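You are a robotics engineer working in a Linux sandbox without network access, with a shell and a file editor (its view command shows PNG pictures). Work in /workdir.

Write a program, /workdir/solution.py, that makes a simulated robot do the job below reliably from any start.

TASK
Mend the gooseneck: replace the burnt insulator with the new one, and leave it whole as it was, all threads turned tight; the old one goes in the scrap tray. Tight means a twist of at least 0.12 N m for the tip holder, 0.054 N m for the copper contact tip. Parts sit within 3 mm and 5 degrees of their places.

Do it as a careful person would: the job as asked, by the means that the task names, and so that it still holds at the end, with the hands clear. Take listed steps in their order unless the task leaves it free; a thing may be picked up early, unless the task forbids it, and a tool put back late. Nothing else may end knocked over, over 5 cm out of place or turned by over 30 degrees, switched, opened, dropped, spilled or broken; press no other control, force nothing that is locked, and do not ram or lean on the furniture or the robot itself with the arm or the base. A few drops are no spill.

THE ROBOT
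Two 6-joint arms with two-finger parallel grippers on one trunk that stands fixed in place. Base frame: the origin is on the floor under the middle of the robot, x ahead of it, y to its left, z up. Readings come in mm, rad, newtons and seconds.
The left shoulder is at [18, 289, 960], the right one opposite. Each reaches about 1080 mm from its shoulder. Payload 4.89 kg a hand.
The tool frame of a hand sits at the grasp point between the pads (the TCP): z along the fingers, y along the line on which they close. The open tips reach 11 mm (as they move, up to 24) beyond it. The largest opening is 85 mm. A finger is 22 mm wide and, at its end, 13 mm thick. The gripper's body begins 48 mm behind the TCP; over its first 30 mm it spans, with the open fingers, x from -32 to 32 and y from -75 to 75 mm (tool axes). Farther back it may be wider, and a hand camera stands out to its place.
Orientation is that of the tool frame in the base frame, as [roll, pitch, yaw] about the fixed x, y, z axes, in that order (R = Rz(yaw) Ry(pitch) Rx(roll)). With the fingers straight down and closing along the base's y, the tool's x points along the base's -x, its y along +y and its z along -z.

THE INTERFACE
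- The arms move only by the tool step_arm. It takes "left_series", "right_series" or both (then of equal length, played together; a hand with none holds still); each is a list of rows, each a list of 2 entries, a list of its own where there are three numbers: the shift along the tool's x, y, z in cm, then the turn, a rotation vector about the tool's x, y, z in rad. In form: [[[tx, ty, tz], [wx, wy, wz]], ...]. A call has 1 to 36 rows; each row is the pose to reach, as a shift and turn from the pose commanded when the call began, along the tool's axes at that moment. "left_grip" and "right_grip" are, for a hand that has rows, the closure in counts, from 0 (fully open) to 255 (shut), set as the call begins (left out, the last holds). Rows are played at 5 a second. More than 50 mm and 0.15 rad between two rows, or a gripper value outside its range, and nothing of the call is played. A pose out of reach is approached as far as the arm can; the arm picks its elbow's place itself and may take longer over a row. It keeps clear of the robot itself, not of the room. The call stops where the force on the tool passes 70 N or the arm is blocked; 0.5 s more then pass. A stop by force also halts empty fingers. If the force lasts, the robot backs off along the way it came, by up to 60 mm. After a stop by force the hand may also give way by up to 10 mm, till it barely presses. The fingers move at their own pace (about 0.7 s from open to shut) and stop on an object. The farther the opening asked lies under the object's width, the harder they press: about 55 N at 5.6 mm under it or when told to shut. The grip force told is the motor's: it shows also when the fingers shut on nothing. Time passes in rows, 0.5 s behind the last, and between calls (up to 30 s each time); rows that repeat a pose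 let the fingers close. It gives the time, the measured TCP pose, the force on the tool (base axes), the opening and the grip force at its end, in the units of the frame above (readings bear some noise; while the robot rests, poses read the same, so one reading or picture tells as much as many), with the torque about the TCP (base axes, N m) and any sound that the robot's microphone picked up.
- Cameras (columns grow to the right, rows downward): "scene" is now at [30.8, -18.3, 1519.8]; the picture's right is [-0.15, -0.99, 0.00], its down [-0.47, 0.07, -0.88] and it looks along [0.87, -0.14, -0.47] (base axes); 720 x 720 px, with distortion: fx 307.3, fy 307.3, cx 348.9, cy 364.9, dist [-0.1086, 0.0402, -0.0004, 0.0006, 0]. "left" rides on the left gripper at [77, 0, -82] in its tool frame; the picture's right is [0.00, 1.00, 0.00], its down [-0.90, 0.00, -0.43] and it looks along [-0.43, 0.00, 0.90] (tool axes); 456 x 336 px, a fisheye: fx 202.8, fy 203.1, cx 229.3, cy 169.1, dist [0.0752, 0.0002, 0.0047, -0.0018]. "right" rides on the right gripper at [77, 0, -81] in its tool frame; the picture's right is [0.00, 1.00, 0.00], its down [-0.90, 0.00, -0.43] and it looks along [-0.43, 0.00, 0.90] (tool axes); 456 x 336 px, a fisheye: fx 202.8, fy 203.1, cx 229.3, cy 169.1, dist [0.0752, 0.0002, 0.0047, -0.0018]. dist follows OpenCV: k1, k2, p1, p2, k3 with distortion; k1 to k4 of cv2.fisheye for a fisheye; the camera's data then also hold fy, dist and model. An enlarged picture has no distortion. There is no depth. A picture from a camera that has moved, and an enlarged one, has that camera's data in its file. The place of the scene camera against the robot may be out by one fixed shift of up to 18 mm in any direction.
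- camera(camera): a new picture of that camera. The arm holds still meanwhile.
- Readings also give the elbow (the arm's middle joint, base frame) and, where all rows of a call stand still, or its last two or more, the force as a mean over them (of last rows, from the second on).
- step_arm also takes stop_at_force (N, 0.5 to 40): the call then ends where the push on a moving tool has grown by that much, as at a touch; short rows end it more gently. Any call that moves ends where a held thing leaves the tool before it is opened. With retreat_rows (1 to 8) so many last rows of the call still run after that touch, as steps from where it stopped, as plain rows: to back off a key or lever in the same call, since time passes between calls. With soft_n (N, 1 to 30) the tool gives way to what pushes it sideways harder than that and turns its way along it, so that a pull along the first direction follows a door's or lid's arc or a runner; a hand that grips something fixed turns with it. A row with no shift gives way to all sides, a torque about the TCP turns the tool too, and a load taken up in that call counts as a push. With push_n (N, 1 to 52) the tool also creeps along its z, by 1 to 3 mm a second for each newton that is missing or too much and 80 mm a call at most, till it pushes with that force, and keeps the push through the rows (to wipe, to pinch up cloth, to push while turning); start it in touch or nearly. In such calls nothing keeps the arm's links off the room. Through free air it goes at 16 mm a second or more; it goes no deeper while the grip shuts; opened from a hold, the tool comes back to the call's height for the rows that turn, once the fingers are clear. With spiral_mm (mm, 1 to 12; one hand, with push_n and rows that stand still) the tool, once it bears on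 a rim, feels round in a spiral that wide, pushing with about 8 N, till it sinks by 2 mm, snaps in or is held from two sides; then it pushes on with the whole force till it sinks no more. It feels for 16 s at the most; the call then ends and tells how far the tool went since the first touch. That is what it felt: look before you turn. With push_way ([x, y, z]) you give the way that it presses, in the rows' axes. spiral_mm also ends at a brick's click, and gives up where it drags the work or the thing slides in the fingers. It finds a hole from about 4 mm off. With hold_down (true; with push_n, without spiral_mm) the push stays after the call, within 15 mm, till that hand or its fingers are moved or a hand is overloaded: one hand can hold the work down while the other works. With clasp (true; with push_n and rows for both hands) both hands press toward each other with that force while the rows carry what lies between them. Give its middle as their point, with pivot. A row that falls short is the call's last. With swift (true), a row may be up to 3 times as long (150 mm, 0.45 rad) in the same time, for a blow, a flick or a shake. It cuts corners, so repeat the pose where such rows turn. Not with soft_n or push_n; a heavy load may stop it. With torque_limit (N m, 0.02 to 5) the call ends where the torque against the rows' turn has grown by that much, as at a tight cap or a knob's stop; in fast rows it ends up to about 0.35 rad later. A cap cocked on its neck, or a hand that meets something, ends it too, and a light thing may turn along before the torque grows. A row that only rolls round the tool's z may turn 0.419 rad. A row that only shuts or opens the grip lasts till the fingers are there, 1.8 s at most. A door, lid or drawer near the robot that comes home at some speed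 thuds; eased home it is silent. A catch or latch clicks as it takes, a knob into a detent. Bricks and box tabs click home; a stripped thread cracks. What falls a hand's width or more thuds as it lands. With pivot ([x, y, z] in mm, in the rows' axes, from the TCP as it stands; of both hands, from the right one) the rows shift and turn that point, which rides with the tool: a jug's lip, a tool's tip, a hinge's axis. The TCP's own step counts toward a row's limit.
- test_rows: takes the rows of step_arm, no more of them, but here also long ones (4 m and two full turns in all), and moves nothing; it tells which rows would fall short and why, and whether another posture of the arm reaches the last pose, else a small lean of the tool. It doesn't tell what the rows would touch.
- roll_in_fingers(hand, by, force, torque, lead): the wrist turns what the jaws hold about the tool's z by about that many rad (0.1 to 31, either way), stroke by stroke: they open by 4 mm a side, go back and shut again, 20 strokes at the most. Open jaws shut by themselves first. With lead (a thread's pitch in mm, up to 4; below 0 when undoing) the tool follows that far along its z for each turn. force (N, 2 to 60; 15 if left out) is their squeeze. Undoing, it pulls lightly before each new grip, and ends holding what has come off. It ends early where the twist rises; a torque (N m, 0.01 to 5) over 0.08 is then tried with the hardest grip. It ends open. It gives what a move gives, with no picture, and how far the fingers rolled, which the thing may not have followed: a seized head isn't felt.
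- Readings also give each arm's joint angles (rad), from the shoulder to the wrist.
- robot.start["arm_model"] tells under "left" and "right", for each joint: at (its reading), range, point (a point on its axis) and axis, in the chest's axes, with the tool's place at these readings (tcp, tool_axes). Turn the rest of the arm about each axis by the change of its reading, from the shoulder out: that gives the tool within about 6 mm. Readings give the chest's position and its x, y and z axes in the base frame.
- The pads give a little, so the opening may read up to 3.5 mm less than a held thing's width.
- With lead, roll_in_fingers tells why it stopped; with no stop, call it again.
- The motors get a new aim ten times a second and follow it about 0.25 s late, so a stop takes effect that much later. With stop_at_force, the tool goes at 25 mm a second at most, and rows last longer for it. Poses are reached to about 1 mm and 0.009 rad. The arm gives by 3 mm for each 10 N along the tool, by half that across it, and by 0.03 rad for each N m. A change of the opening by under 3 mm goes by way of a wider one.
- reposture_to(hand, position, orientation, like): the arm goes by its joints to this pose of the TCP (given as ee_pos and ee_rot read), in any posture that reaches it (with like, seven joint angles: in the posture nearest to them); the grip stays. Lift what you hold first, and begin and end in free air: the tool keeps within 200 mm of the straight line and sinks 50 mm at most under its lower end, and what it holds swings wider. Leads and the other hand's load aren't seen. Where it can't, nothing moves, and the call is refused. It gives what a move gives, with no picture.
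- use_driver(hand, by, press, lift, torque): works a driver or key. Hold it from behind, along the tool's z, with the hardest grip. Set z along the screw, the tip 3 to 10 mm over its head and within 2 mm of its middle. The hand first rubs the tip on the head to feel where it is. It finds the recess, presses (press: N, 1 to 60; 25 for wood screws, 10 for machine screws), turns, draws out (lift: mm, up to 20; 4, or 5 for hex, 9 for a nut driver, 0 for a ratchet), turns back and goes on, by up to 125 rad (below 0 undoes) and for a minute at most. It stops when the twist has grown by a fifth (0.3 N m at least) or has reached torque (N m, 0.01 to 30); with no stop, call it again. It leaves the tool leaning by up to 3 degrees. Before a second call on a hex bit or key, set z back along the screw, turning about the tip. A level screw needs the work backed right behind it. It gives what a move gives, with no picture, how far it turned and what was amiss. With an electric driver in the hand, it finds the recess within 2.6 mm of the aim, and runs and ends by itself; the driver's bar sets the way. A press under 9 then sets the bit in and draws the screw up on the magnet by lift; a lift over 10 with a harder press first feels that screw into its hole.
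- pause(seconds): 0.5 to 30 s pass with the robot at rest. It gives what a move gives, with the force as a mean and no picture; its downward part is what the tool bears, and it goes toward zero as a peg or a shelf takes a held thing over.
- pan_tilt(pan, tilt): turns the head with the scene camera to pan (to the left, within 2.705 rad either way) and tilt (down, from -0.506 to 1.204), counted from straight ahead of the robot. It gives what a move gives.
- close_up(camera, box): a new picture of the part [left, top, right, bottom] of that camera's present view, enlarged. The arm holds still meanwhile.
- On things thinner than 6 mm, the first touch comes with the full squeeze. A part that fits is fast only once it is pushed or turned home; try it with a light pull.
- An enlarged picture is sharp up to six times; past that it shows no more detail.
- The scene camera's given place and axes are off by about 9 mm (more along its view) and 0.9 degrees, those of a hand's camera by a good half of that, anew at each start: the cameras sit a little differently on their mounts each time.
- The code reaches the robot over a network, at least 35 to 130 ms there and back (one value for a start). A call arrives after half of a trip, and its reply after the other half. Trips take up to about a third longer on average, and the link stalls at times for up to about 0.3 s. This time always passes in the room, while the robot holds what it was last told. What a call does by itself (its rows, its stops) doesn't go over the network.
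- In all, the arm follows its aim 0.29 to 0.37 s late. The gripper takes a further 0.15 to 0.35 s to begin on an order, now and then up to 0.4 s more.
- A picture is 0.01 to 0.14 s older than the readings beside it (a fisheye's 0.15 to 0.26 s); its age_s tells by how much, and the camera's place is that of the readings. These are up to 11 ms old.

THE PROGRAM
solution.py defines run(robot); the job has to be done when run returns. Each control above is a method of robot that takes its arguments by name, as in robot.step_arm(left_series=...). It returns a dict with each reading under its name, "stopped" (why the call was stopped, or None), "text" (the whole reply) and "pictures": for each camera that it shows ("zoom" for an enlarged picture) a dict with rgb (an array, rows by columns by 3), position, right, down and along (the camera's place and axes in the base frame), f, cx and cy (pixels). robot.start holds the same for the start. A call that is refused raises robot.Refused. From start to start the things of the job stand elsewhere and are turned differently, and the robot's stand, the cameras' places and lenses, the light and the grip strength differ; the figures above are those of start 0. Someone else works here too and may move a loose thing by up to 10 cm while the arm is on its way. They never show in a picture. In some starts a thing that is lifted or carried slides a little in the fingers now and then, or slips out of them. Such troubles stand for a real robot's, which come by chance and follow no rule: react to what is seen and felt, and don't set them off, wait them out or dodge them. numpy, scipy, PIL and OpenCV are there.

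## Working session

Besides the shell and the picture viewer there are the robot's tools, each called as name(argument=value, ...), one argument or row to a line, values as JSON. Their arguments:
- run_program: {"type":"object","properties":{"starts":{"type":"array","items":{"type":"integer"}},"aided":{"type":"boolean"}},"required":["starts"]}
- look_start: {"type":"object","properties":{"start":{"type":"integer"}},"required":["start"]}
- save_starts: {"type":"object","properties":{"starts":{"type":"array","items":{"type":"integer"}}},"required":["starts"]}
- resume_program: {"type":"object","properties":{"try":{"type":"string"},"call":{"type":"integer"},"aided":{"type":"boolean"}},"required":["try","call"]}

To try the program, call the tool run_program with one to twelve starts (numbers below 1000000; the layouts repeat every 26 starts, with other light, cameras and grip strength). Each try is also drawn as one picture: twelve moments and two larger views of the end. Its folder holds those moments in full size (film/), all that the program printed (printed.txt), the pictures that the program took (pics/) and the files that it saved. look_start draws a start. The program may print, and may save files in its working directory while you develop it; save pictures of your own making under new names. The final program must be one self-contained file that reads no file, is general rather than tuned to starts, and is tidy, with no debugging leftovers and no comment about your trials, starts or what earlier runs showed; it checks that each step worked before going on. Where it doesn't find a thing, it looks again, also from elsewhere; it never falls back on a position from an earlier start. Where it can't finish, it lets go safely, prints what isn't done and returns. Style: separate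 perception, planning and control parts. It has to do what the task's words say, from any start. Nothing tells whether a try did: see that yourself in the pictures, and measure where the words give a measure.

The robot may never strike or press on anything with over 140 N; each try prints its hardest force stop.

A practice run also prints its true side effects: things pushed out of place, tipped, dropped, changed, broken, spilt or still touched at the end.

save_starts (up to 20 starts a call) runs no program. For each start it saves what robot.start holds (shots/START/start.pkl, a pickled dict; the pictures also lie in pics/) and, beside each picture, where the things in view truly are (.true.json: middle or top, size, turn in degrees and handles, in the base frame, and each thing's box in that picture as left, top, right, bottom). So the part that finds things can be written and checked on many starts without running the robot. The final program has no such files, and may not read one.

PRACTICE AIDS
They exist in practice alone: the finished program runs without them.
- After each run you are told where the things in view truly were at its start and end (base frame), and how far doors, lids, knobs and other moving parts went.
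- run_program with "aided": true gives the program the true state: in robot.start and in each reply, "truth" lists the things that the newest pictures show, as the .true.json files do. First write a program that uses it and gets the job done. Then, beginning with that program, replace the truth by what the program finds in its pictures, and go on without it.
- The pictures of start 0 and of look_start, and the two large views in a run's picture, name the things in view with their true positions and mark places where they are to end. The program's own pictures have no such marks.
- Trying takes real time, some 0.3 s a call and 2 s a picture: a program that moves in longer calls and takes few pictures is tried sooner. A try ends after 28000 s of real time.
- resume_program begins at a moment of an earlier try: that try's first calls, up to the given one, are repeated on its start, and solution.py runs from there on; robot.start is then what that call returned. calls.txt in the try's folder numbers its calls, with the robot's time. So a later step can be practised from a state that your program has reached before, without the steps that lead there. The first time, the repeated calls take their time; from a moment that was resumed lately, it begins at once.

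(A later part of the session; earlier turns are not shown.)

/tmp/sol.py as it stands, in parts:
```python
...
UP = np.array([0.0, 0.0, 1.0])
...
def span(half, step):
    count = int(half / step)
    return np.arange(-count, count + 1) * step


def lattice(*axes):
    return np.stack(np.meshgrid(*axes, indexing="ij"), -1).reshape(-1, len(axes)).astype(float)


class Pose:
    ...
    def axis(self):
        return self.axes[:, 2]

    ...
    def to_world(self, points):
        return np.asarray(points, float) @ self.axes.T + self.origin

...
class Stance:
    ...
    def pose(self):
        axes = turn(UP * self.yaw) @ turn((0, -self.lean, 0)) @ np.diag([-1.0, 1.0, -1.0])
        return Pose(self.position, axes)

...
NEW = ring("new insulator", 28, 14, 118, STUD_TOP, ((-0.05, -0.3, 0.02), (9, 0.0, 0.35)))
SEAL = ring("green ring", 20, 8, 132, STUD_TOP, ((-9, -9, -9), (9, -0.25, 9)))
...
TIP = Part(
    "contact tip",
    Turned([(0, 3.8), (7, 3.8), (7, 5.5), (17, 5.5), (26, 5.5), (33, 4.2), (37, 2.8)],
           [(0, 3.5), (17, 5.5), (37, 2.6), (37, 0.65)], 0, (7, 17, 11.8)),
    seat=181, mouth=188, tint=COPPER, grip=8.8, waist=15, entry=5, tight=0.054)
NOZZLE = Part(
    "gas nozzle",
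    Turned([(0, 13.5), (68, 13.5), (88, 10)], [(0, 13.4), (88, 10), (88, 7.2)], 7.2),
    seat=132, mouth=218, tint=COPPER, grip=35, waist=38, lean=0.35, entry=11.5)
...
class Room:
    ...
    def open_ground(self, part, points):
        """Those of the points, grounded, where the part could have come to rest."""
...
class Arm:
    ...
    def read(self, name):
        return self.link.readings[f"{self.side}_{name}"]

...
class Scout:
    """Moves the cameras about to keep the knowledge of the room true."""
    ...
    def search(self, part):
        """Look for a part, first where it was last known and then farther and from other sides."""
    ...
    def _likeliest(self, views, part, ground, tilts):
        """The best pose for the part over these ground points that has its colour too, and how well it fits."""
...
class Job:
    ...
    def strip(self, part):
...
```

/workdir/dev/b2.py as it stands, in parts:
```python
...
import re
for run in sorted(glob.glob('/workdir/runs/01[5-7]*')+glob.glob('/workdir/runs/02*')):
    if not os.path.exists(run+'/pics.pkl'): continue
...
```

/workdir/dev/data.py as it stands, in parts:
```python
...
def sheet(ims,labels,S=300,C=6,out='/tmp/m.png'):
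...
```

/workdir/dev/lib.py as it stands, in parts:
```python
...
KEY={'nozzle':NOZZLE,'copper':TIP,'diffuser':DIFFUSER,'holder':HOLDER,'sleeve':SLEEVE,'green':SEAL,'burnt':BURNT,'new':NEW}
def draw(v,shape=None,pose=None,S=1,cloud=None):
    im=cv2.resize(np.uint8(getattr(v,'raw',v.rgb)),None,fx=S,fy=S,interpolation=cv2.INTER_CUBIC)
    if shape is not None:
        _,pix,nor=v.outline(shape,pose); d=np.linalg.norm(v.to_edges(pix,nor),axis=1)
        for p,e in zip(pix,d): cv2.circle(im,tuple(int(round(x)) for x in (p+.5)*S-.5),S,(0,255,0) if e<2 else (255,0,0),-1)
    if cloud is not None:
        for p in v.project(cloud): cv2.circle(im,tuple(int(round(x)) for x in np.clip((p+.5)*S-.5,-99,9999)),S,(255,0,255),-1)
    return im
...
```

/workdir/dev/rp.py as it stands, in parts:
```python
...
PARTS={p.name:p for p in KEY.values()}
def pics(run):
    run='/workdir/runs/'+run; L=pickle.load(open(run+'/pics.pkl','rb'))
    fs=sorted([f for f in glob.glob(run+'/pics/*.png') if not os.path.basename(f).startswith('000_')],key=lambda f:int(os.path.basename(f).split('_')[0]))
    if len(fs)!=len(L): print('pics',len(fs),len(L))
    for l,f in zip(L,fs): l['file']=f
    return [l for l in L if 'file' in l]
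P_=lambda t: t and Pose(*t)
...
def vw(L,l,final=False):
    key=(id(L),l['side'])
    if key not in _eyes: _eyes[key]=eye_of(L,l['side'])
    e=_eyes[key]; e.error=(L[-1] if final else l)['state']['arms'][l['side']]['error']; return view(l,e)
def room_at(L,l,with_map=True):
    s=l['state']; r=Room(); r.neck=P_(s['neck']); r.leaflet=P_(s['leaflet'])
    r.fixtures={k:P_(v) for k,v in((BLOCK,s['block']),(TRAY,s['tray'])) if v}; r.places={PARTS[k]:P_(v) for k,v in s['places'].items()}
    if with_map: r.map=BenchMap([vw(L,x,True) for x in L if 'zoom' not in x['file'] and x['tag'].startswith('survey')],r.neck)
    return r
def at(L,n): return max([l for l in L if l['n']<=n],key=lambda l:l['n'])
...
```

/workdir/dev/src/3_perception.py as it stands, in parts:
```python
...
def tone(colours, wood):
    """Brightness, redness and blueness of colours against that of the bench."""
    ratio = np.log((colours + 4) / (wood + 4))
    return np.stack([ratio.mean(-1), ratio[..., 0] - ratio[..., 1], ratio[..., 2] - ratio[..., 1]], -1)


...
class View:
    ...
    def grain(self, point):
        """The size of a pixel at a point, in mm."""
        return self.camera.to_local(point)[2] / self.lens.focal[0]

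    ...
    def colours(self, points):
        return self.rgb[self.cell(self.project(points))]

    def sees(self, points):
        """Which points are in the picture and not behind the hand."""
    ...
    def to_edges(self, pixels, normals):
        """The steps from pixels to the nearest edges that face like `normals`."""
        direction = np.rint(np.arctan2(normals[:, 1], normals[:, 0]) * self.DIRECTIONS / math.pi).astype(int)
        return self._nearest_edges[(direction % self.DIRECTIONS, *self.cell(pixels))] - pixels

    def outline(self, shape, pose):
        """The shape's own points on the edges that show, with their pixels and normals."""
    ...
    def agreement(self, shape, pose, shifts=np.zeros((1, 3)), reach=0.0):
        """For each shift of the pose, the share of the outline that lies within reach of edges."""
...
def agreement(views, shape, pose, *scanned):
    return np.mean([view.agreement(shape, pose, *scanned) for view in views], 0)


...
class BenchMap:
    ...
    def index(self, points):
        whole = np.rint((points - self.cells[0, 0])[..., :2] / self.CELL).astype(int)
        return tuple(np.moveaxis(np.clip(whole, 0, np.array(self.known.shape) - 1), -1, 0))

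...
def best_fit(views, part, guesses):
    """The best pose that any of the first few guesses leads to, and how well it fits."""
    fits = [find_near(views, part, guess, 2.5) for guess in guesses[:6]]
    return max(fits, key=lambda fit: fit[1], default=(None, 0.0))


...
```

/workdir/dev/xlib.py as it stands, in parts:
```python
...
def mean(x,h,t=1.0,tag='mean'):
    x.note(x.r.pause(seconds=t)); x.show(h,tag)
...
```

```bash
cd /workdir/runs; for r in 017* 020* 021*; do grep -B1 '= _confirm' $r/log.txt | grep 'best_fit' | sed -E "s/^/$r /" ; done | python -c "
import sys,re,numpy as np
T=[];F=[]
for l in sys.stdin:
    m=re.search(r'best_fit (\d) (\d+) \((P\(.*?\)|None) ([\d.]+)\) *(err=\[(.*?)\])?',l)
    if not m or not m.group(6): continue
    e=np.linalg.norm(np.array(m.group(6).split(),float)); fit=float(m.group(4))
    (T if e<4 else F).append(round(fit,2))
    if (e>=4 and fit>0.33) or (e<4 and fit<0.55): print(re.sub(' +',' ',l.strip())[:170])
print(sorted(T)); print(sorted(F))
"
```

```text
017_start12 [ 353 670.2] best_fit 2 67 (P(746.9,-85.2,764.0 y1.57 t68) 0.423) err=[-11.1 34.5 7.4] true=[758.0, -116.0, 758.0] tilt=90 age=0
017_start12 [ 713 1280.7] best_fit 2 164 (P(767.3,-324.0,745.1 y-1.19 t87) 0.515) err=[ 0.4 0.5 -0. ] true=[750.0, -332.0, 746.0] tilt=90 age=0
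017_start12 [ 741 1336.5] best_fit 2 164 (P(759.6,-349.5,745.4 y-1.94 t87) 0.505) err=[ 0.1 -0.4 0.2] true=[742.0, -343.0, 746.0] tilt=90 age=0
017_start14 [ 88 174.1] best_fit 2 37 (P(919.6,-59.8,752.7 y0.26 t68) 0.433) err=[152.9 42.9 8.4] true=[773.0, -101.0, 747.0] tilt=0 age=0
017_start14 [ 324 631.5] best_fit 2 48 (P(912.8,-62.7,751.5 y0.24 t68) 0.397) err=[150.1 39.8 7.1] true=[769.0, -101.0, 747.0] tilt=0 age=0
017_start15 [ 500 924.2] best_fit 2 90 (P(592.7,-112.1,749.0 y0.30 t89) 0.504) err=[ 0.4 0.1 -0.8] true=[600.0, -110.0, 750.0] tilt=90 age=0
017_start15 [ 757 1376.5] best_fit 2 60 (P(828.4,194.2,765.2 y-1.57 t90) 0.376) err=[635.4 285.2 712.2] true=[193.0, -84.0, 53.0] tilt=180 age=134
017_start15 [ 930 1818.1] best_fit 2 26 (P(734.8,212.8,755.1 y-0.00 t65) 0.341) err=[548.2 296.8 705. ] true=[193.0, -84.0, 53.0] tilt=180 age=4
017_start15 [ 967 1910.9] best_fit 2 90 (P(828.4,241.9,759.1 y0.00 t71) 0.403) err=[642. 325.9 708.4] true=[193.0, -84.0, 53.0] tilt=180 age=97
017_start15 [ 981 1943.9] best_fit 2 65 (P(828.8,194.2,765.2 y-1.57 t90) 0.358) err=[635.8 285.2 712.1] true=[193.0, -84.0, 53.0] tilt=180 age=130
017_start15 [ 992 1965.6] best_fit 2 10 (P(740.0,309.0,753.3 y-0.00 t90) 0.381) err=[554. 392.9 700.3] true=[193.0, -84.0, 53.0] tilt=180 age=152
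017_start15 [1025 2027.7] best_fit 2 11 (P(748.5,305.0,768.3 y-0.53 t90) 0.346) err=[549.5 392.6 715.3] true=[193.0, -84.0, 53.0] tilt=180 age=214
017_start15 [1062 2113.6] best_fit 2 48 (P(736.5,237.9,761.2 y-0.00 t87) 0.387) err=[550.5 321.9 708.6] true=[193.0, -84.0, 53.0] tilt=180 age=300
017_start15 [1076 2146.7] best_fit 2 8 (P(748.5,304.2,770.2 y-0.60 t90) 0.338) err=[549.3 391.4 717.2] true=[193.0, -84.0, 53.0] tilt=180 age=333
017_start15 [1110 2230.5] best_fit 2 38 (P(828.9,197.2,764.0 y1.39 t90) 0.357) err=[637. 288.1 711. ] true=[193.0, -84.0, 53.0] tilt=180 age=417
017_start15 [1127 2272.1] best_fit 2 19 (P(737.7,210.0,749.5 y0.00 t66) 0.394) err=[551.1 294. 699.3] true=[193.0, -84.0, 53.0] tilt=180 age=4
017_start15 [1144 2308.7] best_fit 2 10 (P(747.5,303.8,769.7 y-0.54 t90) 0.366) err=[548.6 391.4 716.7] true=[193.0, -84.0, 53.0] tilt=180 age=41
017_start15 [1163 2353.7] best_fit 2 34 (P(733.8,309.8,754.0 y-0.00 t75) 0.371) err=[547.5 393.8 702.8] true=[193.0, -84.0, 53.0] tilt=180 age=20
017_start18 [ 514 1010.4] best_fit 2 164 (P(926.8,-271.2,746.4 y-0.11 t92) 0.529) err=[-0. 0.3 -0.3] true=[921.0, -254.0, 746.0] tilt=94 age=0
017_start18 [ 546 1112.8] best_fit 2 164 (P(926.6,-271.6,747.4 y-2.18 t94) 0.545) err=[-0. -0. 0.1] true=[921.0, -254.0, 746.0] tilt=94 age=0
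017_start18 [ 562 1159.2] best_fit 2 164 (P(926.7,-271.2,746.4 y-0.26 t93) 0.548) err=[-0.1 0.3 -0.4] true=[921.0, -254.0, 746.0] tilt=94 age=0
017_start21 [ 315 707.4] best_fit 1 8 (P(1179.6,-527.0,749.2 y-0.24 t88) 0.421) err=[ 944.8 -192.9 741.7] true=[233.0, -350.0, 8.0] tilt=96 age=40
017_start4 [ 367 689.4] best_fit 2 90 (P(785.8,-116.4,772.8 y-2.08 t90) 0.348) err=[ 57.7 -126.9 28.8] true=[730.0, 14.0, 744.0] tilt=0 age=6
017_start7 [ 146 297.8] best_fit 2 159 (P(814.3,-398.8,742.3 y0.61 t66) 0.513) err=[ 0.1 -0.6 -0.2] true=[829.0, -390.0, 750.0] tilt=69 age=0
017_start7 [ 373 725.4] best_fit 2 7 (P(812.5,-103.4,749.6 y-1.57 t70) 0.346) err=[168.5 70. 2.3] true=[644.0, -181.0, 750.0] tilt=90 age=30
017_start7 [ 401 791.7] best_fit 2 90 (P(641.4,-189.2,749.1 y1.26 t89) 0.546) err=[-0. -0.6 -0.8] true=[644.0, -181.0, 750.0] tilt=90 age=0
017_start7 [ 430 849.2] best_fit 2 90 (P(848.3,-351.9,761.1 y1.66 t69) 0.379) err=[ 192.1 -107.5 16. ] true=[656.0, -237.0, 748.0] tilt=0 age=5
017_start7 [ 630 1207.4] best_fit 2 158 (P(814.5,-398.7,742.5 y0.61 t67) 0.503) err=[ 0.5 -0.6 -0.3] true=[829.0, -390.0, 750.0] tilt=69 age=0
017_start7 [ 643 1245.5] best_fit 2 160 (P(814.5,-398.8,742.3 y0.60 t66) 0.466) err=[ 0.3 -0.7 -0.3] true=[829.0, -390.0, 750.0] tilt=69 age=0
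017_start7 [ 656 1285.9] best_fit 2 160 (P(814.3,-398.6,742.7 y0.62 t66) 0.484) err=[ 0.2 -0.5 0. ] true=[829.0, -390.0, 750.0] tilt=69 age=0
017_start7 [ 669 1327.7] best_fit 2 160 (P(814.6,-398.9,742.3 y0.60 t67) 0.47) err=[ 0.5 -0.8 -0.4] true=[829.0, -390.0, 750.0] tilt=69 age=0
017_start7 [ 682 1366.6] best_fit 2 160 (P(814.7,-398.7,742.2 y0.59 t67) 0.475) err=[ 0.6 -0.5 -0.6] true=[829.0, -390.0, 750.0] tilt=69 age=0
017_start7 [ 695 1407.4] best_fit 2 159 (P(814.4,-398.7,742.4 y0.61 t66) 0.494) err=[ 0.3 -0.6 -0.2] true=[829.0, -390.0, 750.0] tilt=69 age=0
017_start8 [ 350 636.2] best_fit 2 80 (P(775.2,-183.5,772.0 y0.62 t64) 0.354) err=[ 84.2 -140.6 29.7] true=[694.0, -41.0, 744.0] tilt=0 age=6
017_start8 [ 740 1389.5] best_fit 2 118 (P(805.7,-349.1,757.5 y-3.09 t89) 0.443) err=[-0.9 0.2 -0.3] true=[801.0, -367.0, 758.0] tilt=90 age=0
021_start30 [ 145 319.1] best_fit 2 154 (P(878.5,-345.6,759.3 y0.02 t99) 0.369) err=[ 42. -256.3 -183.4] true=[793.0, -90.0, 936.0] tilt=5 age=0
021_start30 [ 331 873.8] best_fit 2 164 (P(1119.1,244.8,757.8 y0.00 t16) 0.368) err=[ 339.3 334.8 -135.9] true=[792.0, -90.0, 936.0] tilt=4 age=0
021_start30 [ 454 1265.0] best_fit 2 164 (P(679.2,503.7,777.6 y-3.13 t88) 0.348) err=[-156.8 594. -156.6] true=[792.0, -90.0, 936.0] tilt=4 age=0
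021_start30 [ 497 1392.8] best_fit 2 135 (P(1072.7,-244.5,753.3 y-0.00 t28) 0.366) err=[ 301.2 -154.5 -143.8] true=[792.0, -90.0, 936.0] tilt=4 age=0
021_start30 [ 733 2188.7] best_fit 2 164 (P(591.7,495.5,743.6 y0.00 t88) 0.337) err=[-156.3 585.6 -190.7] true=[792.0, -90.0, 936.0] tilt=4 age=0
021_start30 [ 799 2407.1] best_fit 2 164 (P(599.6,420.7,756.1 y-1.57 t91) 0.403) err=[-192.4 554.7 -180.6] true=[792.0, -90.0, 936.0] tilt=4 age=0
021_start30 [ 994 2955.7] best_fit 2 58 (P(1130.6,-469.9,750.7 y2.30 t71) 0.355) err=[ 331.3 -365. -183.4] true=[790.0, -90.0, 940.0] tilt=0 age=0
021_start30 [1197 3558.4] best_fit 2 141 (P(836.7,287.1,759.6 y2.81 t70) 0.36) err=[ 44.3 394.3 -174.1] true=[790.0, -90.0, 940.0] tilt=0 age=0
021_start30 [1214 3611.9] best_fit 2 31 (P(754.1,256.8,747.7 y-0.07 t110) 0.341) err=[ -53.3 347.2 -198.7] true=[790.0, -90.0, 940.0] tilt=0 age=0
021_start30 [1373 4135.2] best_fit 2 134 (P(834.5,282.1,765.1 y3.11 t88) 0.341) err=[ 44.4 390.6 -174.4] true=[790.0, -90.0, 940.0] tilt=0 age=0
021_start31 [ 420 816.9] best_fit 2 53 (P(873.9,-130.7,755.6 y-0.00 t74) 0.414) err=[-141.2 69.2 12.7] true=[1019.0, -200.0, 744.0] tilt=180 age=12
021_start31 [ 448 880.7] best_fit 2 90 (P(864.1,-233.9,756.7 y3.14 t65) 0.666) err=[-158.5 -33.9 14.3] true=[1019.0, -200.0, 744.0] tilt=180 age=2
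021_start31 [ 473 938.4] best_fit 2 90 (P(863.1,-239.1,757.7 y2.59 t90) 0.663) err=[-159.3 -37. 13.7] true=[1019.0, -200.0, 744.0] tilt=180 age=2
021_start31 [ 487 977.9] best_fit 2 71 (P(820.4,-182.4,764.2 y2.36 t90) 0.336) err=[-201.4 20.4 20.2] true=[1019.0, -200.0, 744.0] tilt=180 age=3
021_start31 [ 498 1001.4] best_fit 2 90 (P(854.9,-252.1,772.4 y2.59 t90) 0.671) err=[-167.5 -50. 28.4] true=[1019.0, -200.0, 744.0] tilt=180 age=2
021_start31 [ 511 1037.8] best_fit 2 64 (P(791.3,-254.7,757.0 y-0.01 t71) 0.372) err=[-223.9 -54.8 14.3] true=[1019.0, -200.0, 744.0] tilt=180 age=4
021_start31 [ 536 1087.3] best_fit 2 58 (P(783.7,-137.2,763.0 y-0.01 t65) 0.578) err=[-231.7 62.7 20.6] true=[1019.0, -200.0, 744.0] tilt=180 age=4
021_start31 [ 575 1170.0] best_fit 2 90 (P(834.3,-165.1,771.6 y-2.11 t90) 0.344) err=[-182.6 38.3 27.6] true=[1019.0, -200.0, 744.0] tilt=180 age=0
021_start31 [ 603 1229.6] best_fit 2 90 (P(825.2,-253.0,772.0 y-0.34 t90) 0.389) err=[-197.5 -51.6 28. ] true=[1019.0, -200.0, 744.0] tilt=180 age=0
021_start33 [ 818 1508.6] best_fit 2 158 (P(844.7,93.0,767.8 y-0.51 t104) 0.398) err=[-2.5 -2.1 4.1] true=[810.0, 116.0, 753.0] tilt=90 age=0
021_start33 [ 845 1588.5] best_fit 2 162 (P(767.8,125.3,750.4 y-0.27 t88) 0.394) err=[ 0.2 -2.5 -1. ] true=[810.0, 116.0, 753.0] tilt=90 age=0
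021_start33 [ 860 1630.2] best_fit 2 164 (P(1031.0,112.9,751.8 y-0.05 t23) 0.481) err=[238.1 -6.3 39.2] true=[810.0, 116.0, 753.0] tilt=90 age=0
021_start33 [ 897 1760.3] best_fit 2 158 (P(845.4,93.3,766.6 y-0.51 t103) 0.408) err=[-2.1 -1.9 3.7] true=[810.0, 116.0, 753.0] tilt=90 age=0
021_start33 [ 910 1804.1] best_fit 2 158 (P(767.7,125.3,751.0 y-0.27 t88) 0.383) err=[ 0.1 -2.4 -0.9] true=[810.0, 116.0, 753.0] tilt=90 age=0
021_start33 [ 921 1839.0] best_fit 2 163 (P(768.4,126.0,749.5 y-0.28 t87) 0.397) err=[ 0.6 -2.2 -1.5] true=[810.0, 116.0, 753.0] tilt=90 age=0
021_start33 [ 946 1930.6] best_fit 2 159 (P(844.8,93.0,767.6 y-0.51 t104) 0.39) err=[-2.4 -2.1 4.1] true=[810.0, 116.0, 753.0] tilt=90 age=0
021_start33 [ 957 1968.0] best_fit 2 160 (P(768.2,126.0,749.8 y-0.27 t88) 0.396) err=[ 0.5 -2. -1.6] true=[810.0, 116.0, 753.0] tilt=90 age=0
021_start33 [ 983 2068.8] best_fit 2 157 (P(768.0,125.5,750.3 y-0.27 t88) 0.4) err=[ 0.4 -2.3 -1.4] true=[810.0, 116.0, 753.0] tilt=90 age=0
021_start33 [ 994 2106.4] best_fit 2 159 (P(845.1,93.0,767.3 y-0.51 t104) 0.395) err=[-2.2 -2.1 3.8] true=[810.0, 116.0, 753.0] tilt=90 age=0
021_start37 [ 133 298.5] best_fit 2 158 (P(929.3,-445.1,750.1 y0.08 t94) 0.339) err=[ 45.4 -257.1 -168.8] true=[840.0, -190.0, 916.0] tilt=0 age=0
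021_start38 [ 165 369.6] best_fit 2 20 (P(1133.9,-524.2,750.9 y2.30 t71) 0.354) err=[ 343.9 -456.4 11. ] true=[781.0, -53.0, 746.0] tilt=94 age=0
021_start38 [ 698 1393.8] best_fit 2 154 (P(763.0,-52.7,746.3 y2.65 t94) 0.546) err=[ 0.5 -0.2 -1. ] true=[781.0, -53.0, 746.0] tilt=94 age=0
021_start38 [ 717 1449.9] best_fit 2 158 (P(763.2,-52.7,746.0 y2.73 t94) 0.544) err=[ 0.6 -0.2 -1.2] true=[781.0, -53.0, 746.0] tilt=94 age=0
021_start41 [ 179 389.0] best_fit 2 15 (P(1136.5,-463.7,744.1 y-2.20 t67) 0.355) err=[ 278.5 -361.2 5.4] true=[851.0, -118.0, 746.0] tilt=90 age=0
021_start41 [ 192 428.2] best_fit 2 156 (P(836.7,-130.4,746.6 y2.59 t90) 0.534) err=[-0.2 -0.5 0.6] true=[851.0, -118.0, 746.0] tilt=90 age=0
021_start41 [ 467 917.7] best_fit 2 52 (P(740.3,-84.9,756.4 y-0.00 t70) 0.41) err=[ 64.1 998.1 747.7] true=[680.0, -1083.0, 10.0] tilt=90 age=33
021_start41 [ 513 999.6] best_fit 2 90 (P(785.5,-113.9,765.1 y-1.58 t72) 0.338) err=[105.4 965.3 756.3] true=[680.0, -1083.0, 10.0] tilt=90 age=115
021_start41 [ 527 1027.6] best_fit 2 90 (P(774.7,-127.0,757.9 y-1.29 t90) 0.364) err=[ 93.5 959.9 747.9] true=[680.0, -1083.0, 10.0] tilt=90 age=143
021_start41 [ 556 1090.2] best_fit 2 50 (P(749.6,-205.1,764.3 y-1.57 t70) 0.431) err=[ 69.6 874.1 755.7] true=[680.0, -1083.0, 10.0] tilt=90 age=205
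021_start41 [ 583 1140.7] best_fit 2 77 (P(742.3,-205.4,757.2 y0.00 t71) 0.424) err=[ 66. 877.6 748.5] true=[680.0, -1083.0, 10.0] tilt=90 age=256
021_start41 [ 615 1195.4] best_fit 2 53 (P(740.8,-205.6,755.9 y-0.00 t70) 0.442) err=[ 64.6 877.4 747.3] true=[680.0, -1083.0, 10.0] tilt=90 age=311
021_start41 [ 632 1231.5] best_fit 2 48 (P(749.7,-205.7,764.2 y-1.57 t71) 0.435) err=[ 69.7 873.5 755.6] true=[680.0, -1083.0, 10.0] tilt=90 age=347
021_start41 [ 684 1344.0] best_fit 2 90 (P(792.0,-100.5,772.0 y-0.50 t64) 0.398) err=[115.2 980.8 763.8] true=[680.0, -1083.0, 10.0] tilt=90 age=459
021_start41 [ 698 1373.7] best_fit 2 90 (P(776.0,-126.8,758.0 y-1.28 t90) 0.365) err=[ 94.8 960. 748. ] true=[680.0, -1083.0, 10.0] tilt=90 age=489
021_start41 [ 754 1495.0] best_fit 2 89 (P(783.9,-162.3,763.8 y-0.48 t67) 0.365) err=[107.2 919. 755.4] true=[680.0, -1083.0, 10.0] tilt=90 age=610
021_start41 [ 765 1517.0] best_fit 2 90 (P(788.4,-191.4,771.3 y1.57 t70) 0.66) err=[108.4 895.4 762.7] true=[680.0, -1083.0, 10.0] tilt=90 age=632
021_start44 [ 254 488.9] best_fit 2 90 (P(849.4,-398.3,761.5 y1.53 t68) 0.362) err=[-90.2 -31.9 16.5] true=[940.0, -359.0, 748.0] tilt=0 age=0
021_start47 [1002 2092.7] best_fit 1 40 (P(1170.2,-619.2,746.5 y3.04 t90) 0.399) err=[ 945. -478.8 740.5] true=[227.0, -122.0, 6.0] tilt=90 age=0
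[0.38, 0.39, 0.4, 0.4, 0.4, 0.44, 0.47, 0.47, 0.47, 0.48, 0.49, 0.5, 0.5, 0.51, 0.51, 0.52, 0.53, 0.53, 0.54, 0.55, 0.55, 0.55, 0.55, 0.55, 0.55, 0.55, 0.56, 0.56, 0.56, 0.57, 0.57, 0.57, 0.57, 0.58, 0.58, 0.58, 0.58, 0.58, 0.58, 0.59, 0.59, 0.59, 0.59, 0.59, 0.6, 0.61, 0.61, 0.62, 0.62, 0.62, 0.62, 0.62, 0.62, 0.64, 0.65, 0.65, 0.66, 0.66, 0.66, 0.67, 0.67, 0.68, 0.68, 0.68, 0.68, 0.68, 0.69, 0.69, 0.69, 0.7, 0.7, 0.7, 0.7, 0.7, 0.71, 0.72, 0.72, 0.72, 0.72, 0.72, 0.72, 0.72, 0.73, 0.73, 0.73, 0.74, 0.74, 0.74, 0.74, 0.74, 0.75, 0.75, 0.75, 0.75, 0.75, 0.75, 0.75, 0.76, 0.76, 0.76, 0.76, 0.76, 0.76, 0.76, 0.76, 0.76, 0.76, 0.76, 0.77, 0.77, 0.78, 0.78, 0.78, 0.79, 0.79, 0.79, 0.79, 0.8, 0.8, 0.8, 0.8, 0.8, 0.8, 0.8, 0.8, 0.81, 0.81, 0.81, 0.81, 0.81, 0.81, 0.81, 0.82, 0.82, 0.82, 0.82, 0.82, 0.82, 0.83, 0.83, 0.83, 0.83, 0.83, 0.83, 0.84, 0.84, 0.84, 0.84, 0.84, 0.84, 0.84, 0.87, 0.88]
[0.06, 0.07, 0.07, 0.08, 0.09, 0.1, 0.1, 0.1, 0.11, 0.12, 0.12, 0.14, 0.14, 0.14, 0.14, 0.15, 0.15, 0.15, 0.15, 0.15, 0.16, 0.16, 0.16, 0.16, 0.16, 0.16, 0.17, 0.17, 0.17, 0.17, 0.17, 0.17, 0.17, 0.17, 0.18, 0.18, 0.18, 0.18, 0.18, 0.18, 0.19, 0.19, 0.19, 0.19, 0.19, 0.19, 0.19, 0.19, 0.19, 0.19, 0.19, 0.19, 0.19, 0.19, 0.19, 0.19, 0.2, 0.2, 0.2, 0.2, 0.2, 0.2, 0.2, 0.2, 0.2, 0.2, 0.21, 0.21, 0.21, 0.21, 0.21, 0.21, 0.21, 0.21, 0.21, 0.21, 0.22, 0.22, 0.22, 0.22, 0.22, 0.22, 0.22, 0.23, 0.23, 0.23, 0.23, 0.23, 0.24, 0.24, 0.24, 0.24, 0.24, 0.24, 0.24, 0.24, 0.24, 0.24, 0.24, 0.24, 0.24, 0.24, 0.25, 0.25, 0.25, 0.25, 0.25, 0.25, 0.25, 0.25, 0.25, 0.25, 0.26, 0.26, 0.26, 0.26, 0.26, 0.26, 0.26, 0.27, 0.27, 0.27, 0.27, 0.27, 0.27, 0.27, 0.27, 0.27, 0.28, 0.28, 0.28, 0.28, 0.28, 0.28, 0.28, 0.28, 0.28, 0.28, 0.28, 0.28, 0.29, 0.29, 0.29, 0.29, 0.29, 0.29, 0.29, 0.29, 0.29, 0.29, 0.29, 0.29, 0.3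, 0.3, 0.3, 0.3, 0.3, 0.3, 0.3, 0.3, 0.3, 0.31, 0.31, 0.31, 0.31, 0.31, 0.31, 0.32, 0.32, 0.32, 0.32, 0.32, 0.33, 0.33, 0.33, 0.33, 0.33, 0.34, 0.34, 0.34, 0.34, 0.34, 0.34, 0.34, 0.34, 0.34, 0.35, 0.35, 0.35, 0.35, 0.35, 0.35, 0.35, 0.35, 0.36, 0.36, 0.36, 0.36, 0.36, 0.36, 0.36, 0.37, 0.37, 0.37, 0.37, 0.37, 0.37, 0.38, 0.38, 0.38, 0.39, 0.39, 0.39, 0.39, 0.4, 0.4, 0.4, 0.4, 0.4, 0.4, 0.4, 0.41, 0.41, 0.41, 0.42, 0.42, 0.42, 0.43, 0.43, 0.43, 0.44, 0.48, 0.58, 0.66, 0.66, 0.67, 0.67]
```

```bash
cd /workdir/dev; cat > b3.py <<'E'
from rp import *
import re
cases=[('021_start31',448,SEAL),('021_start31',473,SEAL),('021_start31',536,SEAL),('021_start41',765,SEAL),('021_start33',860,NOZZLE),('021_start33',845,NOZZLE),('021_start30',799,NOZZLE),('017_start14',88,NEW),('021_start41',615,SEAL)]
ims=[];lab=[]
for r,n,part in cases:
    L=pics(r); k=L.index(at(L,n)); log=open(f'/workdir/runs/{r}/log.txt').read()
    m=re.search(r'\[ *%d .*best_fit.*P\((.*?),(.*?),(.*?) '%n,log); 
    for l in L[k-1:k+1]:
        v=vw(L,l); pose=P_(L[k+1]['state']['places'].get(part.name))
        ims.append(draw(v,part.shape,pose) if pose else draw(v,cloud=np.array([m.groups()],float))); lab.append(f'{r} {n}')
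sheet(ims,lab,260,6)
E
python b3.py
```

```text
Traceback (most recent call last):
  File "/workdir/dev/b3.py", line 9, in <module>
    v=vw(L,l); pose=P_(L[k+1]['state']['places'].get(part.name))
                       ~^^^^^
IndexError: list index out of range
```

View /tmp/m.png

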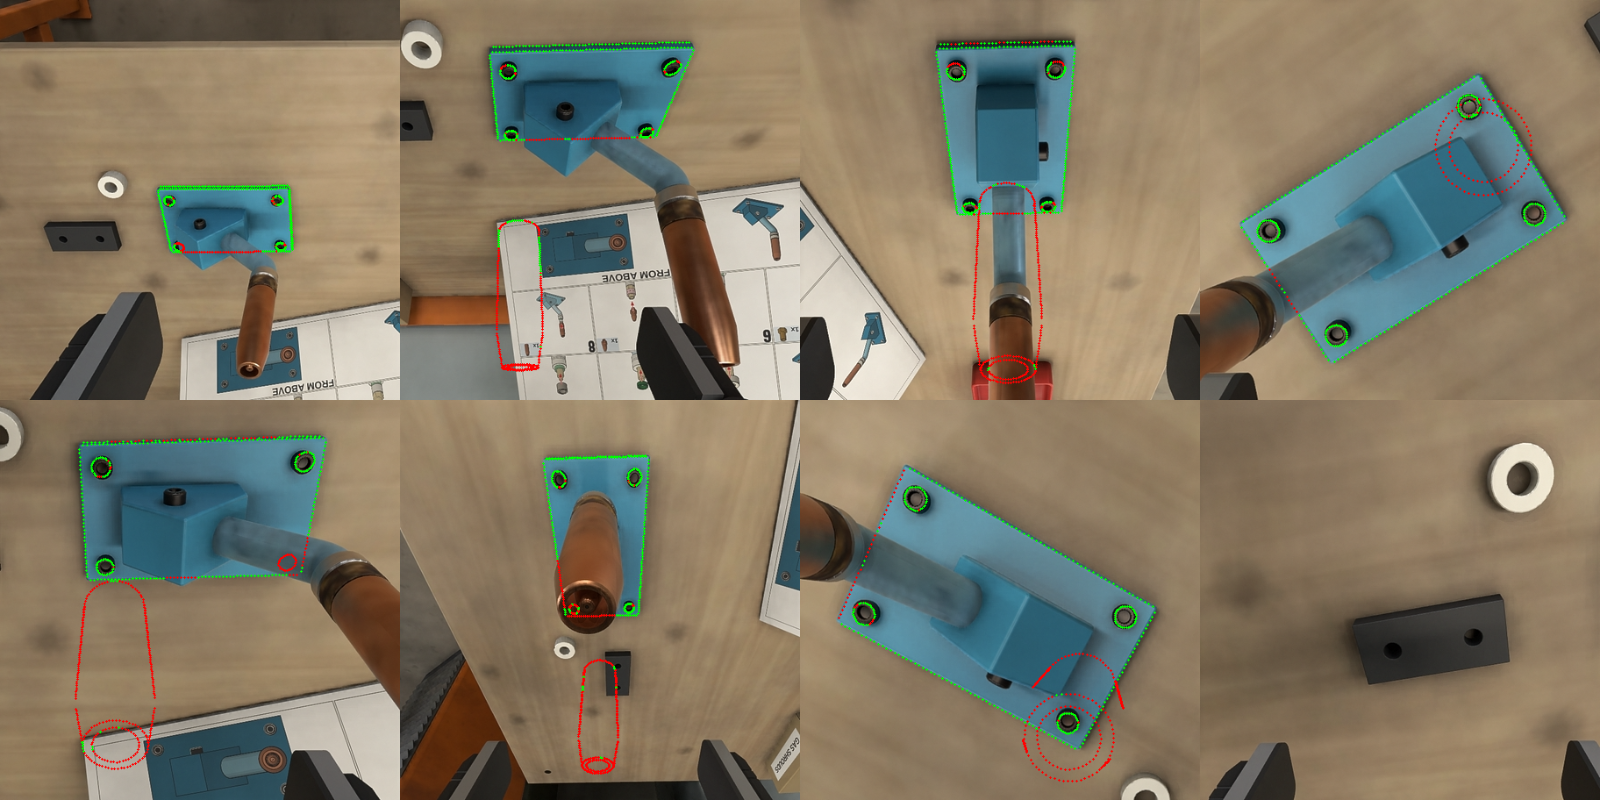

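```bash
cd /workdir/dev; sed -i "s/L\[k+1\]/L[min(k+1,len(L)-1)]/" b3.py; python b3.py
```

```text
(no output)
```

View /tmp/m.png

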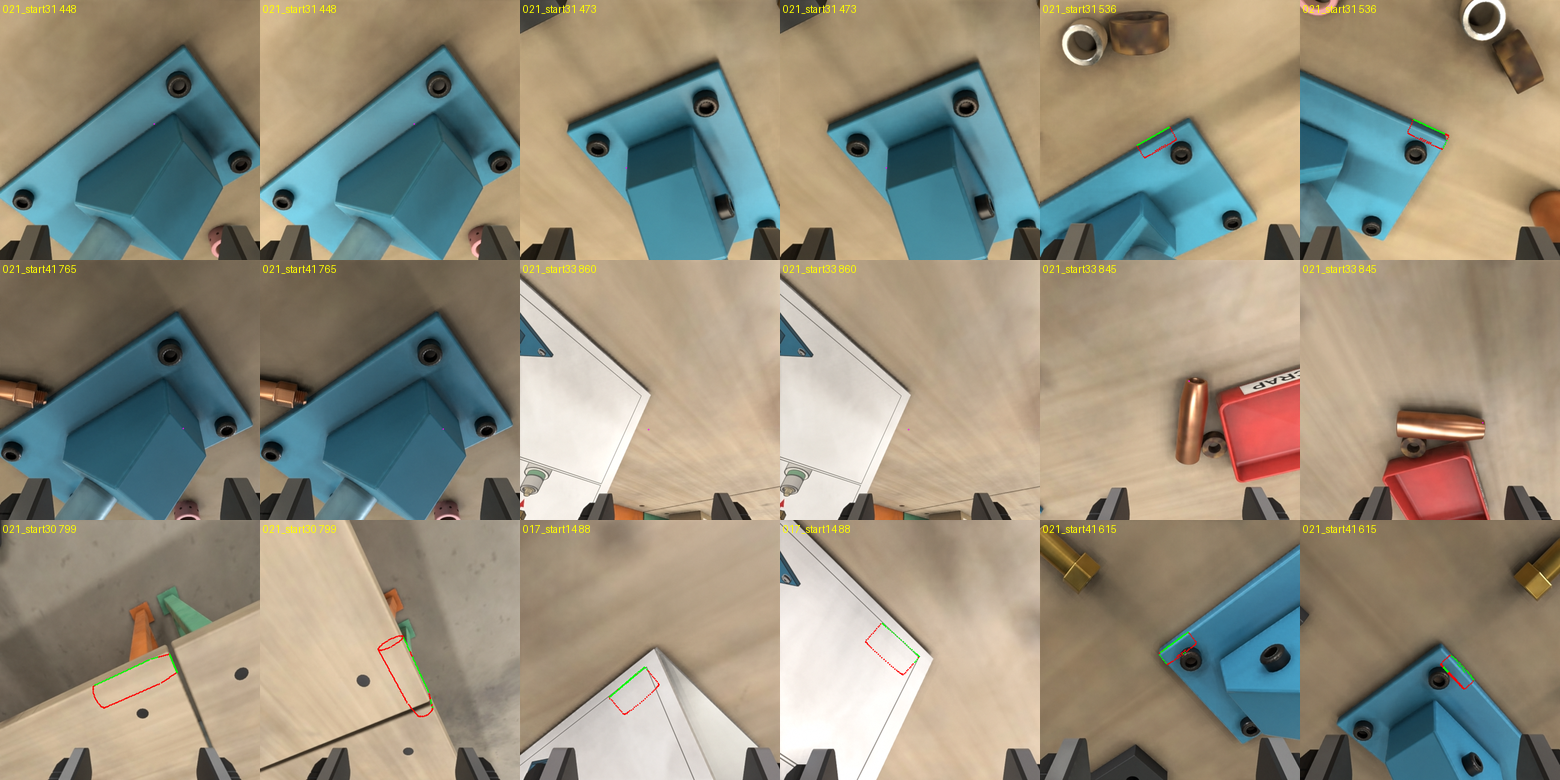

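```bash
cd /workdir/dev; cat > b4.py <<'E'
from rp import *
import re
out=[]; runs=sorted(glob.glob('/workdir/runs/017*')+glob.glob('/workdir/runs/02*'))[int(sys.argv[1])::2]
for run in runs:
    r=run.split('/')[-1]; L=pics(r); lines=open(run+'/log.txt').read().split('\n'); room=None; last=[]
    for a,b in zip(lines,lines[1:]):
        m=re.search(r'\[ *(\d+) .*= _confirm (\w+) (.*?) \[(.*?)\] ->',b); f=re.search(r'best_fit (\d) (\d+) \((P\(.*?\)|None) ([\d.]+)\) *(err=\[(.*?)\])?',a)
        if not m or not f or not f.group(6): continue
        e=np.linalg.norm(np.array(f.group(6).split(),float)); fit=float(f.group(4)); true=e<6
        if (true and fit>0.7) or (not true and fit<0.34): continue
        part=PARTS[m.group(3)]; middle=np.array(m.group(4).split(),float)
        if any(p is part and np.linalg.norm(q-middle)<4 for p,q in last): continue
        last.append((part,middle))
        k=L.index(at(L,int(m.group(1)))); ls=L[k-int(f.group(1))+1:k+1]
        rm=room_at(L,ls[-1],room is None)
        if room is None: room=rm
        rm.map=room.map; views=[vw(L,l) for l in ls]
        ground=rm.open_ground(part,middle+lattice(span(18,2),span(18,2),[0]))
        ground=np.concatenate([ground+UP*x for x in ((0,7,14,-7) if part is TIP else (0,7,14))])
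        sc=Scout(rm,None,None); pose,fit=sc._likeliest(views,part,ground,(0,20,70,90,110,180))
        woods=[]
        for v in views:
            bench=rm.map.cells[rm.map.elbow_room>8]; woods.append(np.median(v.colours(bench[v.sees(bench)] if v.sees(bench).sum()>20 else ground),0))
        if pose: out.append(dict(run=r,n=int(m.group(1)),part=part.name,true=true,pose=(pose.origin,pose.axes),fit=fit,ls=ls,woods=woods,middle=middle))
    pickle.dump(out,open(f'/tmp/conf{sys.argv[1]}.pkl','wb'))
E
export OMP_NUM_THREADS=1; (python b4.py 0 > /tmp/o0 2>&1 &) ; timeout 570 python b4.py 1 >/tmp/o1 2>&1; tail -3 /tmp/o0 /tmp/o1; python -c "
import pickle
for k in '01': print(len(pickle.load(open(f'/tmp/conf{k}.pkl','rb'))))"
```

```text
0tail: option used in invalid context -- 3
Traceback (most recent call last):
  File "<string>", line 3, in <module>
    for k in '01': print(len(pickle.load(open(f'/tmp/conf{k}.pkl','rb'))))
                                         ~~~~^^^^^^^^^^^^^^^^^^^^^^^^^^
FileNotFoundError: [Errno 2] No such file or directory: '/tmp/conf1.pkl'
```

```bash
cd /workdir/dev; cat /tmp/o0 /tmp/o1 | tail -20; ls /workdir/runs/017_start11 /workdir/runs/017_start2 | head -20; grep -c '_confirm' /workdir/runs/017_start12/log.txt
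```

```text
Traceback (most recent call last):
  File "/workdir/dev/b4.py", line 11, in <module>
    part=PARTS[m.group(3)]; middle=np.array(m.group(4).split(),float)
         ~~~~~^^^^^^^^^^^^
KeyError: 'insulator'
Traceback (most recent call last):
  File "/workdir/dev/b4.py", line 11, in <module>
    part=PARTS[m.group(3)]; middle=np.array(m.group(4).split(),float)
         ~~~~~^^^^^^^^^^^^
KeyError: 'insulator'
/workdir/runs/017_start11:
calls.txt
film
film.png
log.txt
pics
pics.pkl
printed.txt
solution.py

/workdir/runs/017_start2:
calls.txt
film
film.png
log.txt
pics
pics.pkl
printed.txt
solution.py
7
```

```bash
cd /workdir/dev; sed -i 's/= _confirm (\\w+) (.\*?)/= _confirm (right |left )?(.*?)/' b4.py; grep -n '_confirm' b4.py | cut -c1-120; grep -m2 '= _confirm' /workdir/runs/017_start12/log.txt
export OMP_NUM_THREADS=1; (python b4.py 0 > /tmp/o0 2>&1 &) ; timeout 570 python b4.py 1 >/tmp/o1 2>&1; cat /tmp/o0 /tmp/o1 | tail; python -c "
import pickle
for k in '01': print(len(pickle.load(open(f'/tmp/conf{k}.pkl','rb'))))"
```

```text
7:        m=re.search(r'\[ *(\d+) .*= _confirm (right |left )?(.*?) \[(.*?)\] ->',b); f=re.search(r'best_fit (\d) (\d+) 
[  69  152.3]  = _confirm new insulator [ 871.4 -140.3  747. ] -> True  cpu26
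[ 353  670.2]  = _confirm green ring [748.3 -82.  758. ] -> True  cpu7
48
43
```

```bash
cd /workdir/dev; sleep 20; cat > b5.py <<'E'
from rp import *
D=sum((pickle.load(open(f'/tmp/conf{k}.pkl','rb')) for k in '01'),[])
Ls={}
def sides(v,shape,pose,n):
    pts,pix,nor=v.outline(shape,pose)
    if len(pts)<20: return np.zeros(n)
    g=v.grain(pose.to_world(shape.middle)); s=np.clip(1-(v.to_edges(pix,nor)**2).sum(-1)/max(2,0.6/g)**2,0,1)
    c=pix-pix.mean(0); u,w,vt=np.linalg.svd(c,full_matrices=False)
    res=[]
    for a in np.arange(n)*math.tau/n:
        d=u@(math.cos(a),math.sin(a)); res.append(s[d>np.percentile(d,62)].mean())
    return np.array(res)
rows=[]
for d in D:
    L=Ls.setdefault(d['run'],None) or pics(d['run']); Ls[d['run']]=L
    V=[vw(L,l) for l in d['ls']]; part=PARTS[d['part']]; pose=P_(d['pose'])
    S=np.array([sides(v,part.shape,pose,8) for v in V]); tints=[]
    for v,w in zip(V,d['woods']):
        p=pose.to_world(part.shape.middle+0.8*(part.shape.skin-part.shape.middle)); p=p[v.sees(p)]; sh=tone(v.colours(p),w); tints.append((np.percentile(sh[:,0],70),*np.median(sh[:,1:],0)))
    rows.append((d['true'],round(S.min(1).mean(),2),round(S.min(),2),round(d['fit'],2),d['part'][:7],d['run'][1:3]+'_'+d['run'][9:],d['n'],np.mean(tints,0)))
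for t in (True,False):
    print(t)
    R=sorted([r for r in rows if r[0]==t],key=lambda r:r[1]*(1 if t else -1))
    for r in R[:14]: print('  ',*r[1:])
    for p in PARTS:
        T=np.array([r[-1] for r in R if r[4]==p[:7]])
        if len(T): print('     ',p,len(T),T.min(0),T.max(0))
E
python b5.py
```

```text
True
   0.19 0.13 0.44 contact 17_8 740 [-0.07  0.23 -0.13]
   0.19 0.03 0.4 gas noz 21_33 818 [-0.24  0.28 -0.16]
   0.21 0.19 0.39 gas noz 21_33 845 [-0.22  0.26 -0.15]
   0.32 0.26 0.51 contact 17_12 741 [-0.28  0.27 -0.18]
   0.34 0.31 0.59 steel s 17_15 423 [ 0.12 -0.02  0.05]
   0.38 0.33 0.53 contact 17_18 514 [-0.15  0.25 -0.16]
   0.38 0.29 0.55 steel s 17_7 401 [-0.11 -0.08  0.14]
   0.39 0.33 0.53 contact 21_41 192 [-0.17  0.26 -0.15]
   0.4 0.37 0.51 contact 17_7 146 [-0.2   0.27 -0.16]
   0.4 0.29 0.66 gas noz 21_33 969 [-0.32  0.33 -0.18]
   0.41 0.36 0.52 contact 17_12 713 [-0.19  0.25 -0.16]
   0.42 0.41 0.57 contact 21_38 679 [-0.34  0.23 -0.13]
   0.43 0.39 0.55 contact 17_18 498 [-0.17  0.25 -0.16]
   0.43 0.43 0.5 steel s 17_15 500 [ 0.13 -0.08  0.11]
      gas nozzle 3 [-0.32  0.26 -0.18] [-0.22  0.33 -0.15]
      contact tip 15 [-0.7   0.23 -0.28] [-0.07  0.34 -0.13]
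      gas diffuser 7 [0.06 0.25 0.21] [0.24 0.28 0.24]
      tip holder 7 [-0.69  0.06 -0.62] [-0.04  0.2  -0.49]
      steel sleeve 10 [-0.11 -0.08 -0.  ] [0.26 0.01 0.14]
      green ring 1 [-0.52 -1.   -0.35] [-0.52 -1.   -0.35]
      new insulator 3 [ 0.48 -0.13  0.14] [ 0.51 -0.12  0.17]
False
   0.41 0.41 0.45 contact 21_47 1002 [-0.19  0.01 -0.07]
   0.28 0.22 0.35 contact 21_41 179 [ 0.01  0.01 -0.06]
   0.27 0.27 0.48 tip hol 17_21 315 [-0.28  0.04 -0.12]
   0.26 0.22 0.36 contact 21_30 994 [-0.42  0.03 -0.12]
   0.26 0.22 0.36 contact 21_30 1373 [-0.73  1.11  0.04]
   0.24 0.0 0.36 green r 17_8 350 [-0.18 -0.6   0.33]
   0.23 0.15 0.35 contact 21_38 165 [-0.22 -0.02 -0.04]
   0.2 0.06 0.36 contact 21_30 1197 [-0.75  1.13  0.03]
   0.18 0.18 0.67 green r 21_31 448 [-0.73 -0.83  0.35]
   0.18 0.0 0.37 gas dif 17_15 930 [-0.16  0.72  0.03]
   0.17 0.0 0.4 green r 21_31 575 [-0.23 -0.68  0.33]
   0.17 0.17 0.66 green r 21_41 765 [-0.18 -0.67  0.26]
   0.17 0.05 0.41 gas dif 17_15 967 [-0.24  0.86  0.14]
   0.16 0.15 0.66 green r 21_31 473 [-0.96 -0.86  0.37]
      gas nozzle 6 [-0.03 -0.   -0.08] [0.07 0.07 0.03]
      contact tip 7 [-0.75 -0.02 -0.12] [0.01 1.13 0.04]
      gas diffuser 8 [-0.5   0.39  0.02] [-0.04  1.    0.14]
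      tip holder 1 [-0.28  0.04 -0.12] [-0.28  0.04 -0.12]
      steel sleeve 3 [-0.75 -0.14  0.01] [-0.02 -0.01  0.2 ]
      green ring 18 [-1.   -0.9   0.26] [ 0.02 -0.59  0.42]
      new insulator 2 [ 0.24 -0.09  0.14] [ 0.27 -0.08  0.14]
```

```bash
cd /workdir/dev; cat > b6.py <<'E'
from rp import *
out={}
for run in sorted(glob.glob('/workdir/runs/01[67]*')+glob.glob('/workdir/runs/02*'))[int(sys.argv[1])::2]:
    r=run.split('/')[-1]; L=pics(r); room=room_at(L,L[-1]); bench=room.map.cells[room.map.elbow_room>8]
    for l in L[20:]:
        if 'zoom' not in l['file'] or not l['truth'] or not re.match('see |search|_confirm|find_fixture',l['tag']): continue
        v=vw(L,l); s=v.sees(bench)
        if s.sum()<20: continue
        wood=np.median(v.colours(bench[s]),0)
        for name,p in l['state']['places'].items():
            part=PARTS[name]; pose=P_(p); key=[k for k,x in KEY.items() if x is part][0]; t=[t for t in l['truth'] if key in t['name']]
            if not t or np.linalg.norm(pose.to_world(part.shape.middle)-t[0]['centre'])>2 or t[0]['centre'][2]>800: continue
            q=pose.to_world(part.shape.middle+0.8*(part.shape.skin-part.shape.middle)); k=v.sees(q)
            if k.mean()<0.9 or v.agreement(part.shape,pose)[0]<0.4: continue
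            sh=tone(v.colours(q[k]),wood); out.setdefault(name,[]).append((np.percentile(sh[:,0],70),*np.median(sh[:,1:],0),abs(pose.axis[2])))
pickle.dump(out,open(f'/tmp/tint{sys.argv[1]}.pkl','wb'))
E
export OMP_NUM_THREADS=1; (python b6.py 0 > /tmp/o0 2>&1 &) ; timeout 560 python b6.py 1 >/tmp/o1 2>&1; sleep 15; cat /tmp/o0 /tmp/o1 | tail -5; python -c "
import pickle,numpy as np
np.set_printoptions(precision=2,suppress=True,linewidth=170)
A,B=[pickle.load(open(f'/tmp/tint{k}.pkl','rb')) for k in '01']
for n in A:
    T=np.array(A[n]+B[n]); print(n,len(T),(T[:,3]<.5).sum(),*[np.percentile(T[:,c],(0,2,50,98,100)) for c in range(3)])
"
```

```text
Traceback (most recent call last):
  File "<string>", line 4, in <module>
    A,B=[pickle.load(open(f'/tmp/tint{k}.pkl','rb')) for k in '01']
                     ~~~~^^^^^^^^^^^^^^^^^^^^^^^^^^
FileNotFoundError: [Errno 2] No such file or directory: '/tmp/tint1.pkl'
```

```bash
cd /workdir/dev; pkill -f b6.py; sed -i 's/ or v.agreement(part.shape,pose)\[0\]<0.4//; s/for l in L\[20:\]:/for l in L[20:400:2]:/' b6.py
export OMP_NUM_THREADS=1; (python b6.py 0 > /tmp/o0 2>&1 &) ; timeout 540 python b6.py 1 >/tmp/o1 2>&1; sleep 25; cat /tmp/o0 /tmp/o1 | tail -5; python -c "
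import pickle,numpy as np
np.set_printoptions(precision=2,suppress=True,linewidth=170)
A,B=[pickle.load(open(f'/tmp/tint{k}.pkl','rb')) for k in '01']
for n in A:
    T=np.array(A[n]+B[n]); print(n,len(T),(T[:,3]<.5).sum(),*[np.percentile(T[:,c],(0,2,50,98,100)) for c in range(3)])
"
```

```text
gas nozzle 170 7 [-0.74 -0.71 -0.6  -0.1  -0.04] [0.08 0.18 0.37 0.4  0.41] [-0.45 -0.41 -0.3  -0.12 -0.11]
new insulator 102 0 [0.12 0.2  0.48 0.64 0.64] [-0.15 -0.14 -0.11 -0.09 -0.05] [0.07 0.09 0.14 0.18 0.18]
gas diffuser 121 2 [-0.12 -0.04  0.17  0.37  0.41] [0.09 0.12 0.23 0.29 0.32] [0.01 0.09 0.22 0.26 0.27]
steel sleeve 92 2 [-0.27 -0.25  0.05  0.52  0.61] [-0.15 -0.12 -0.02  0.03  0.04] [-0.06 -0.03  0.05  0.22  0.22]
tip holder 102 20 [-0.94 -0.8  -0.5   0.22  0.5 ] [-0.06  0.04  0.15  0.23  0.47] [-0.86 -0.8  -0.58 -0.21 -0.1 ]
burnt insulator 114 9 [-0.81 -0.78 -0.53 -0.39 -0.34] [0.04 0.08 0.11 0.15 0.17] [-0.18 -0.15 -0.08 -0.04 -0.04]
green ring 55 4 [-1.1  -1.01 -0.49 -0.19  0.06] [-1.01 -1.   -0.87 -0.78 -0.04] [-0.67 -0.44 -0.33 -0.27 -0.26]
contact tip 72 24 [-0.88 -0.82 -0.5   0.22  0.27] [-0.48 -0.21  0.3   0.38  0.4 ] [-0.33 -0.3  -0.18  0.25  0.3 ]
```

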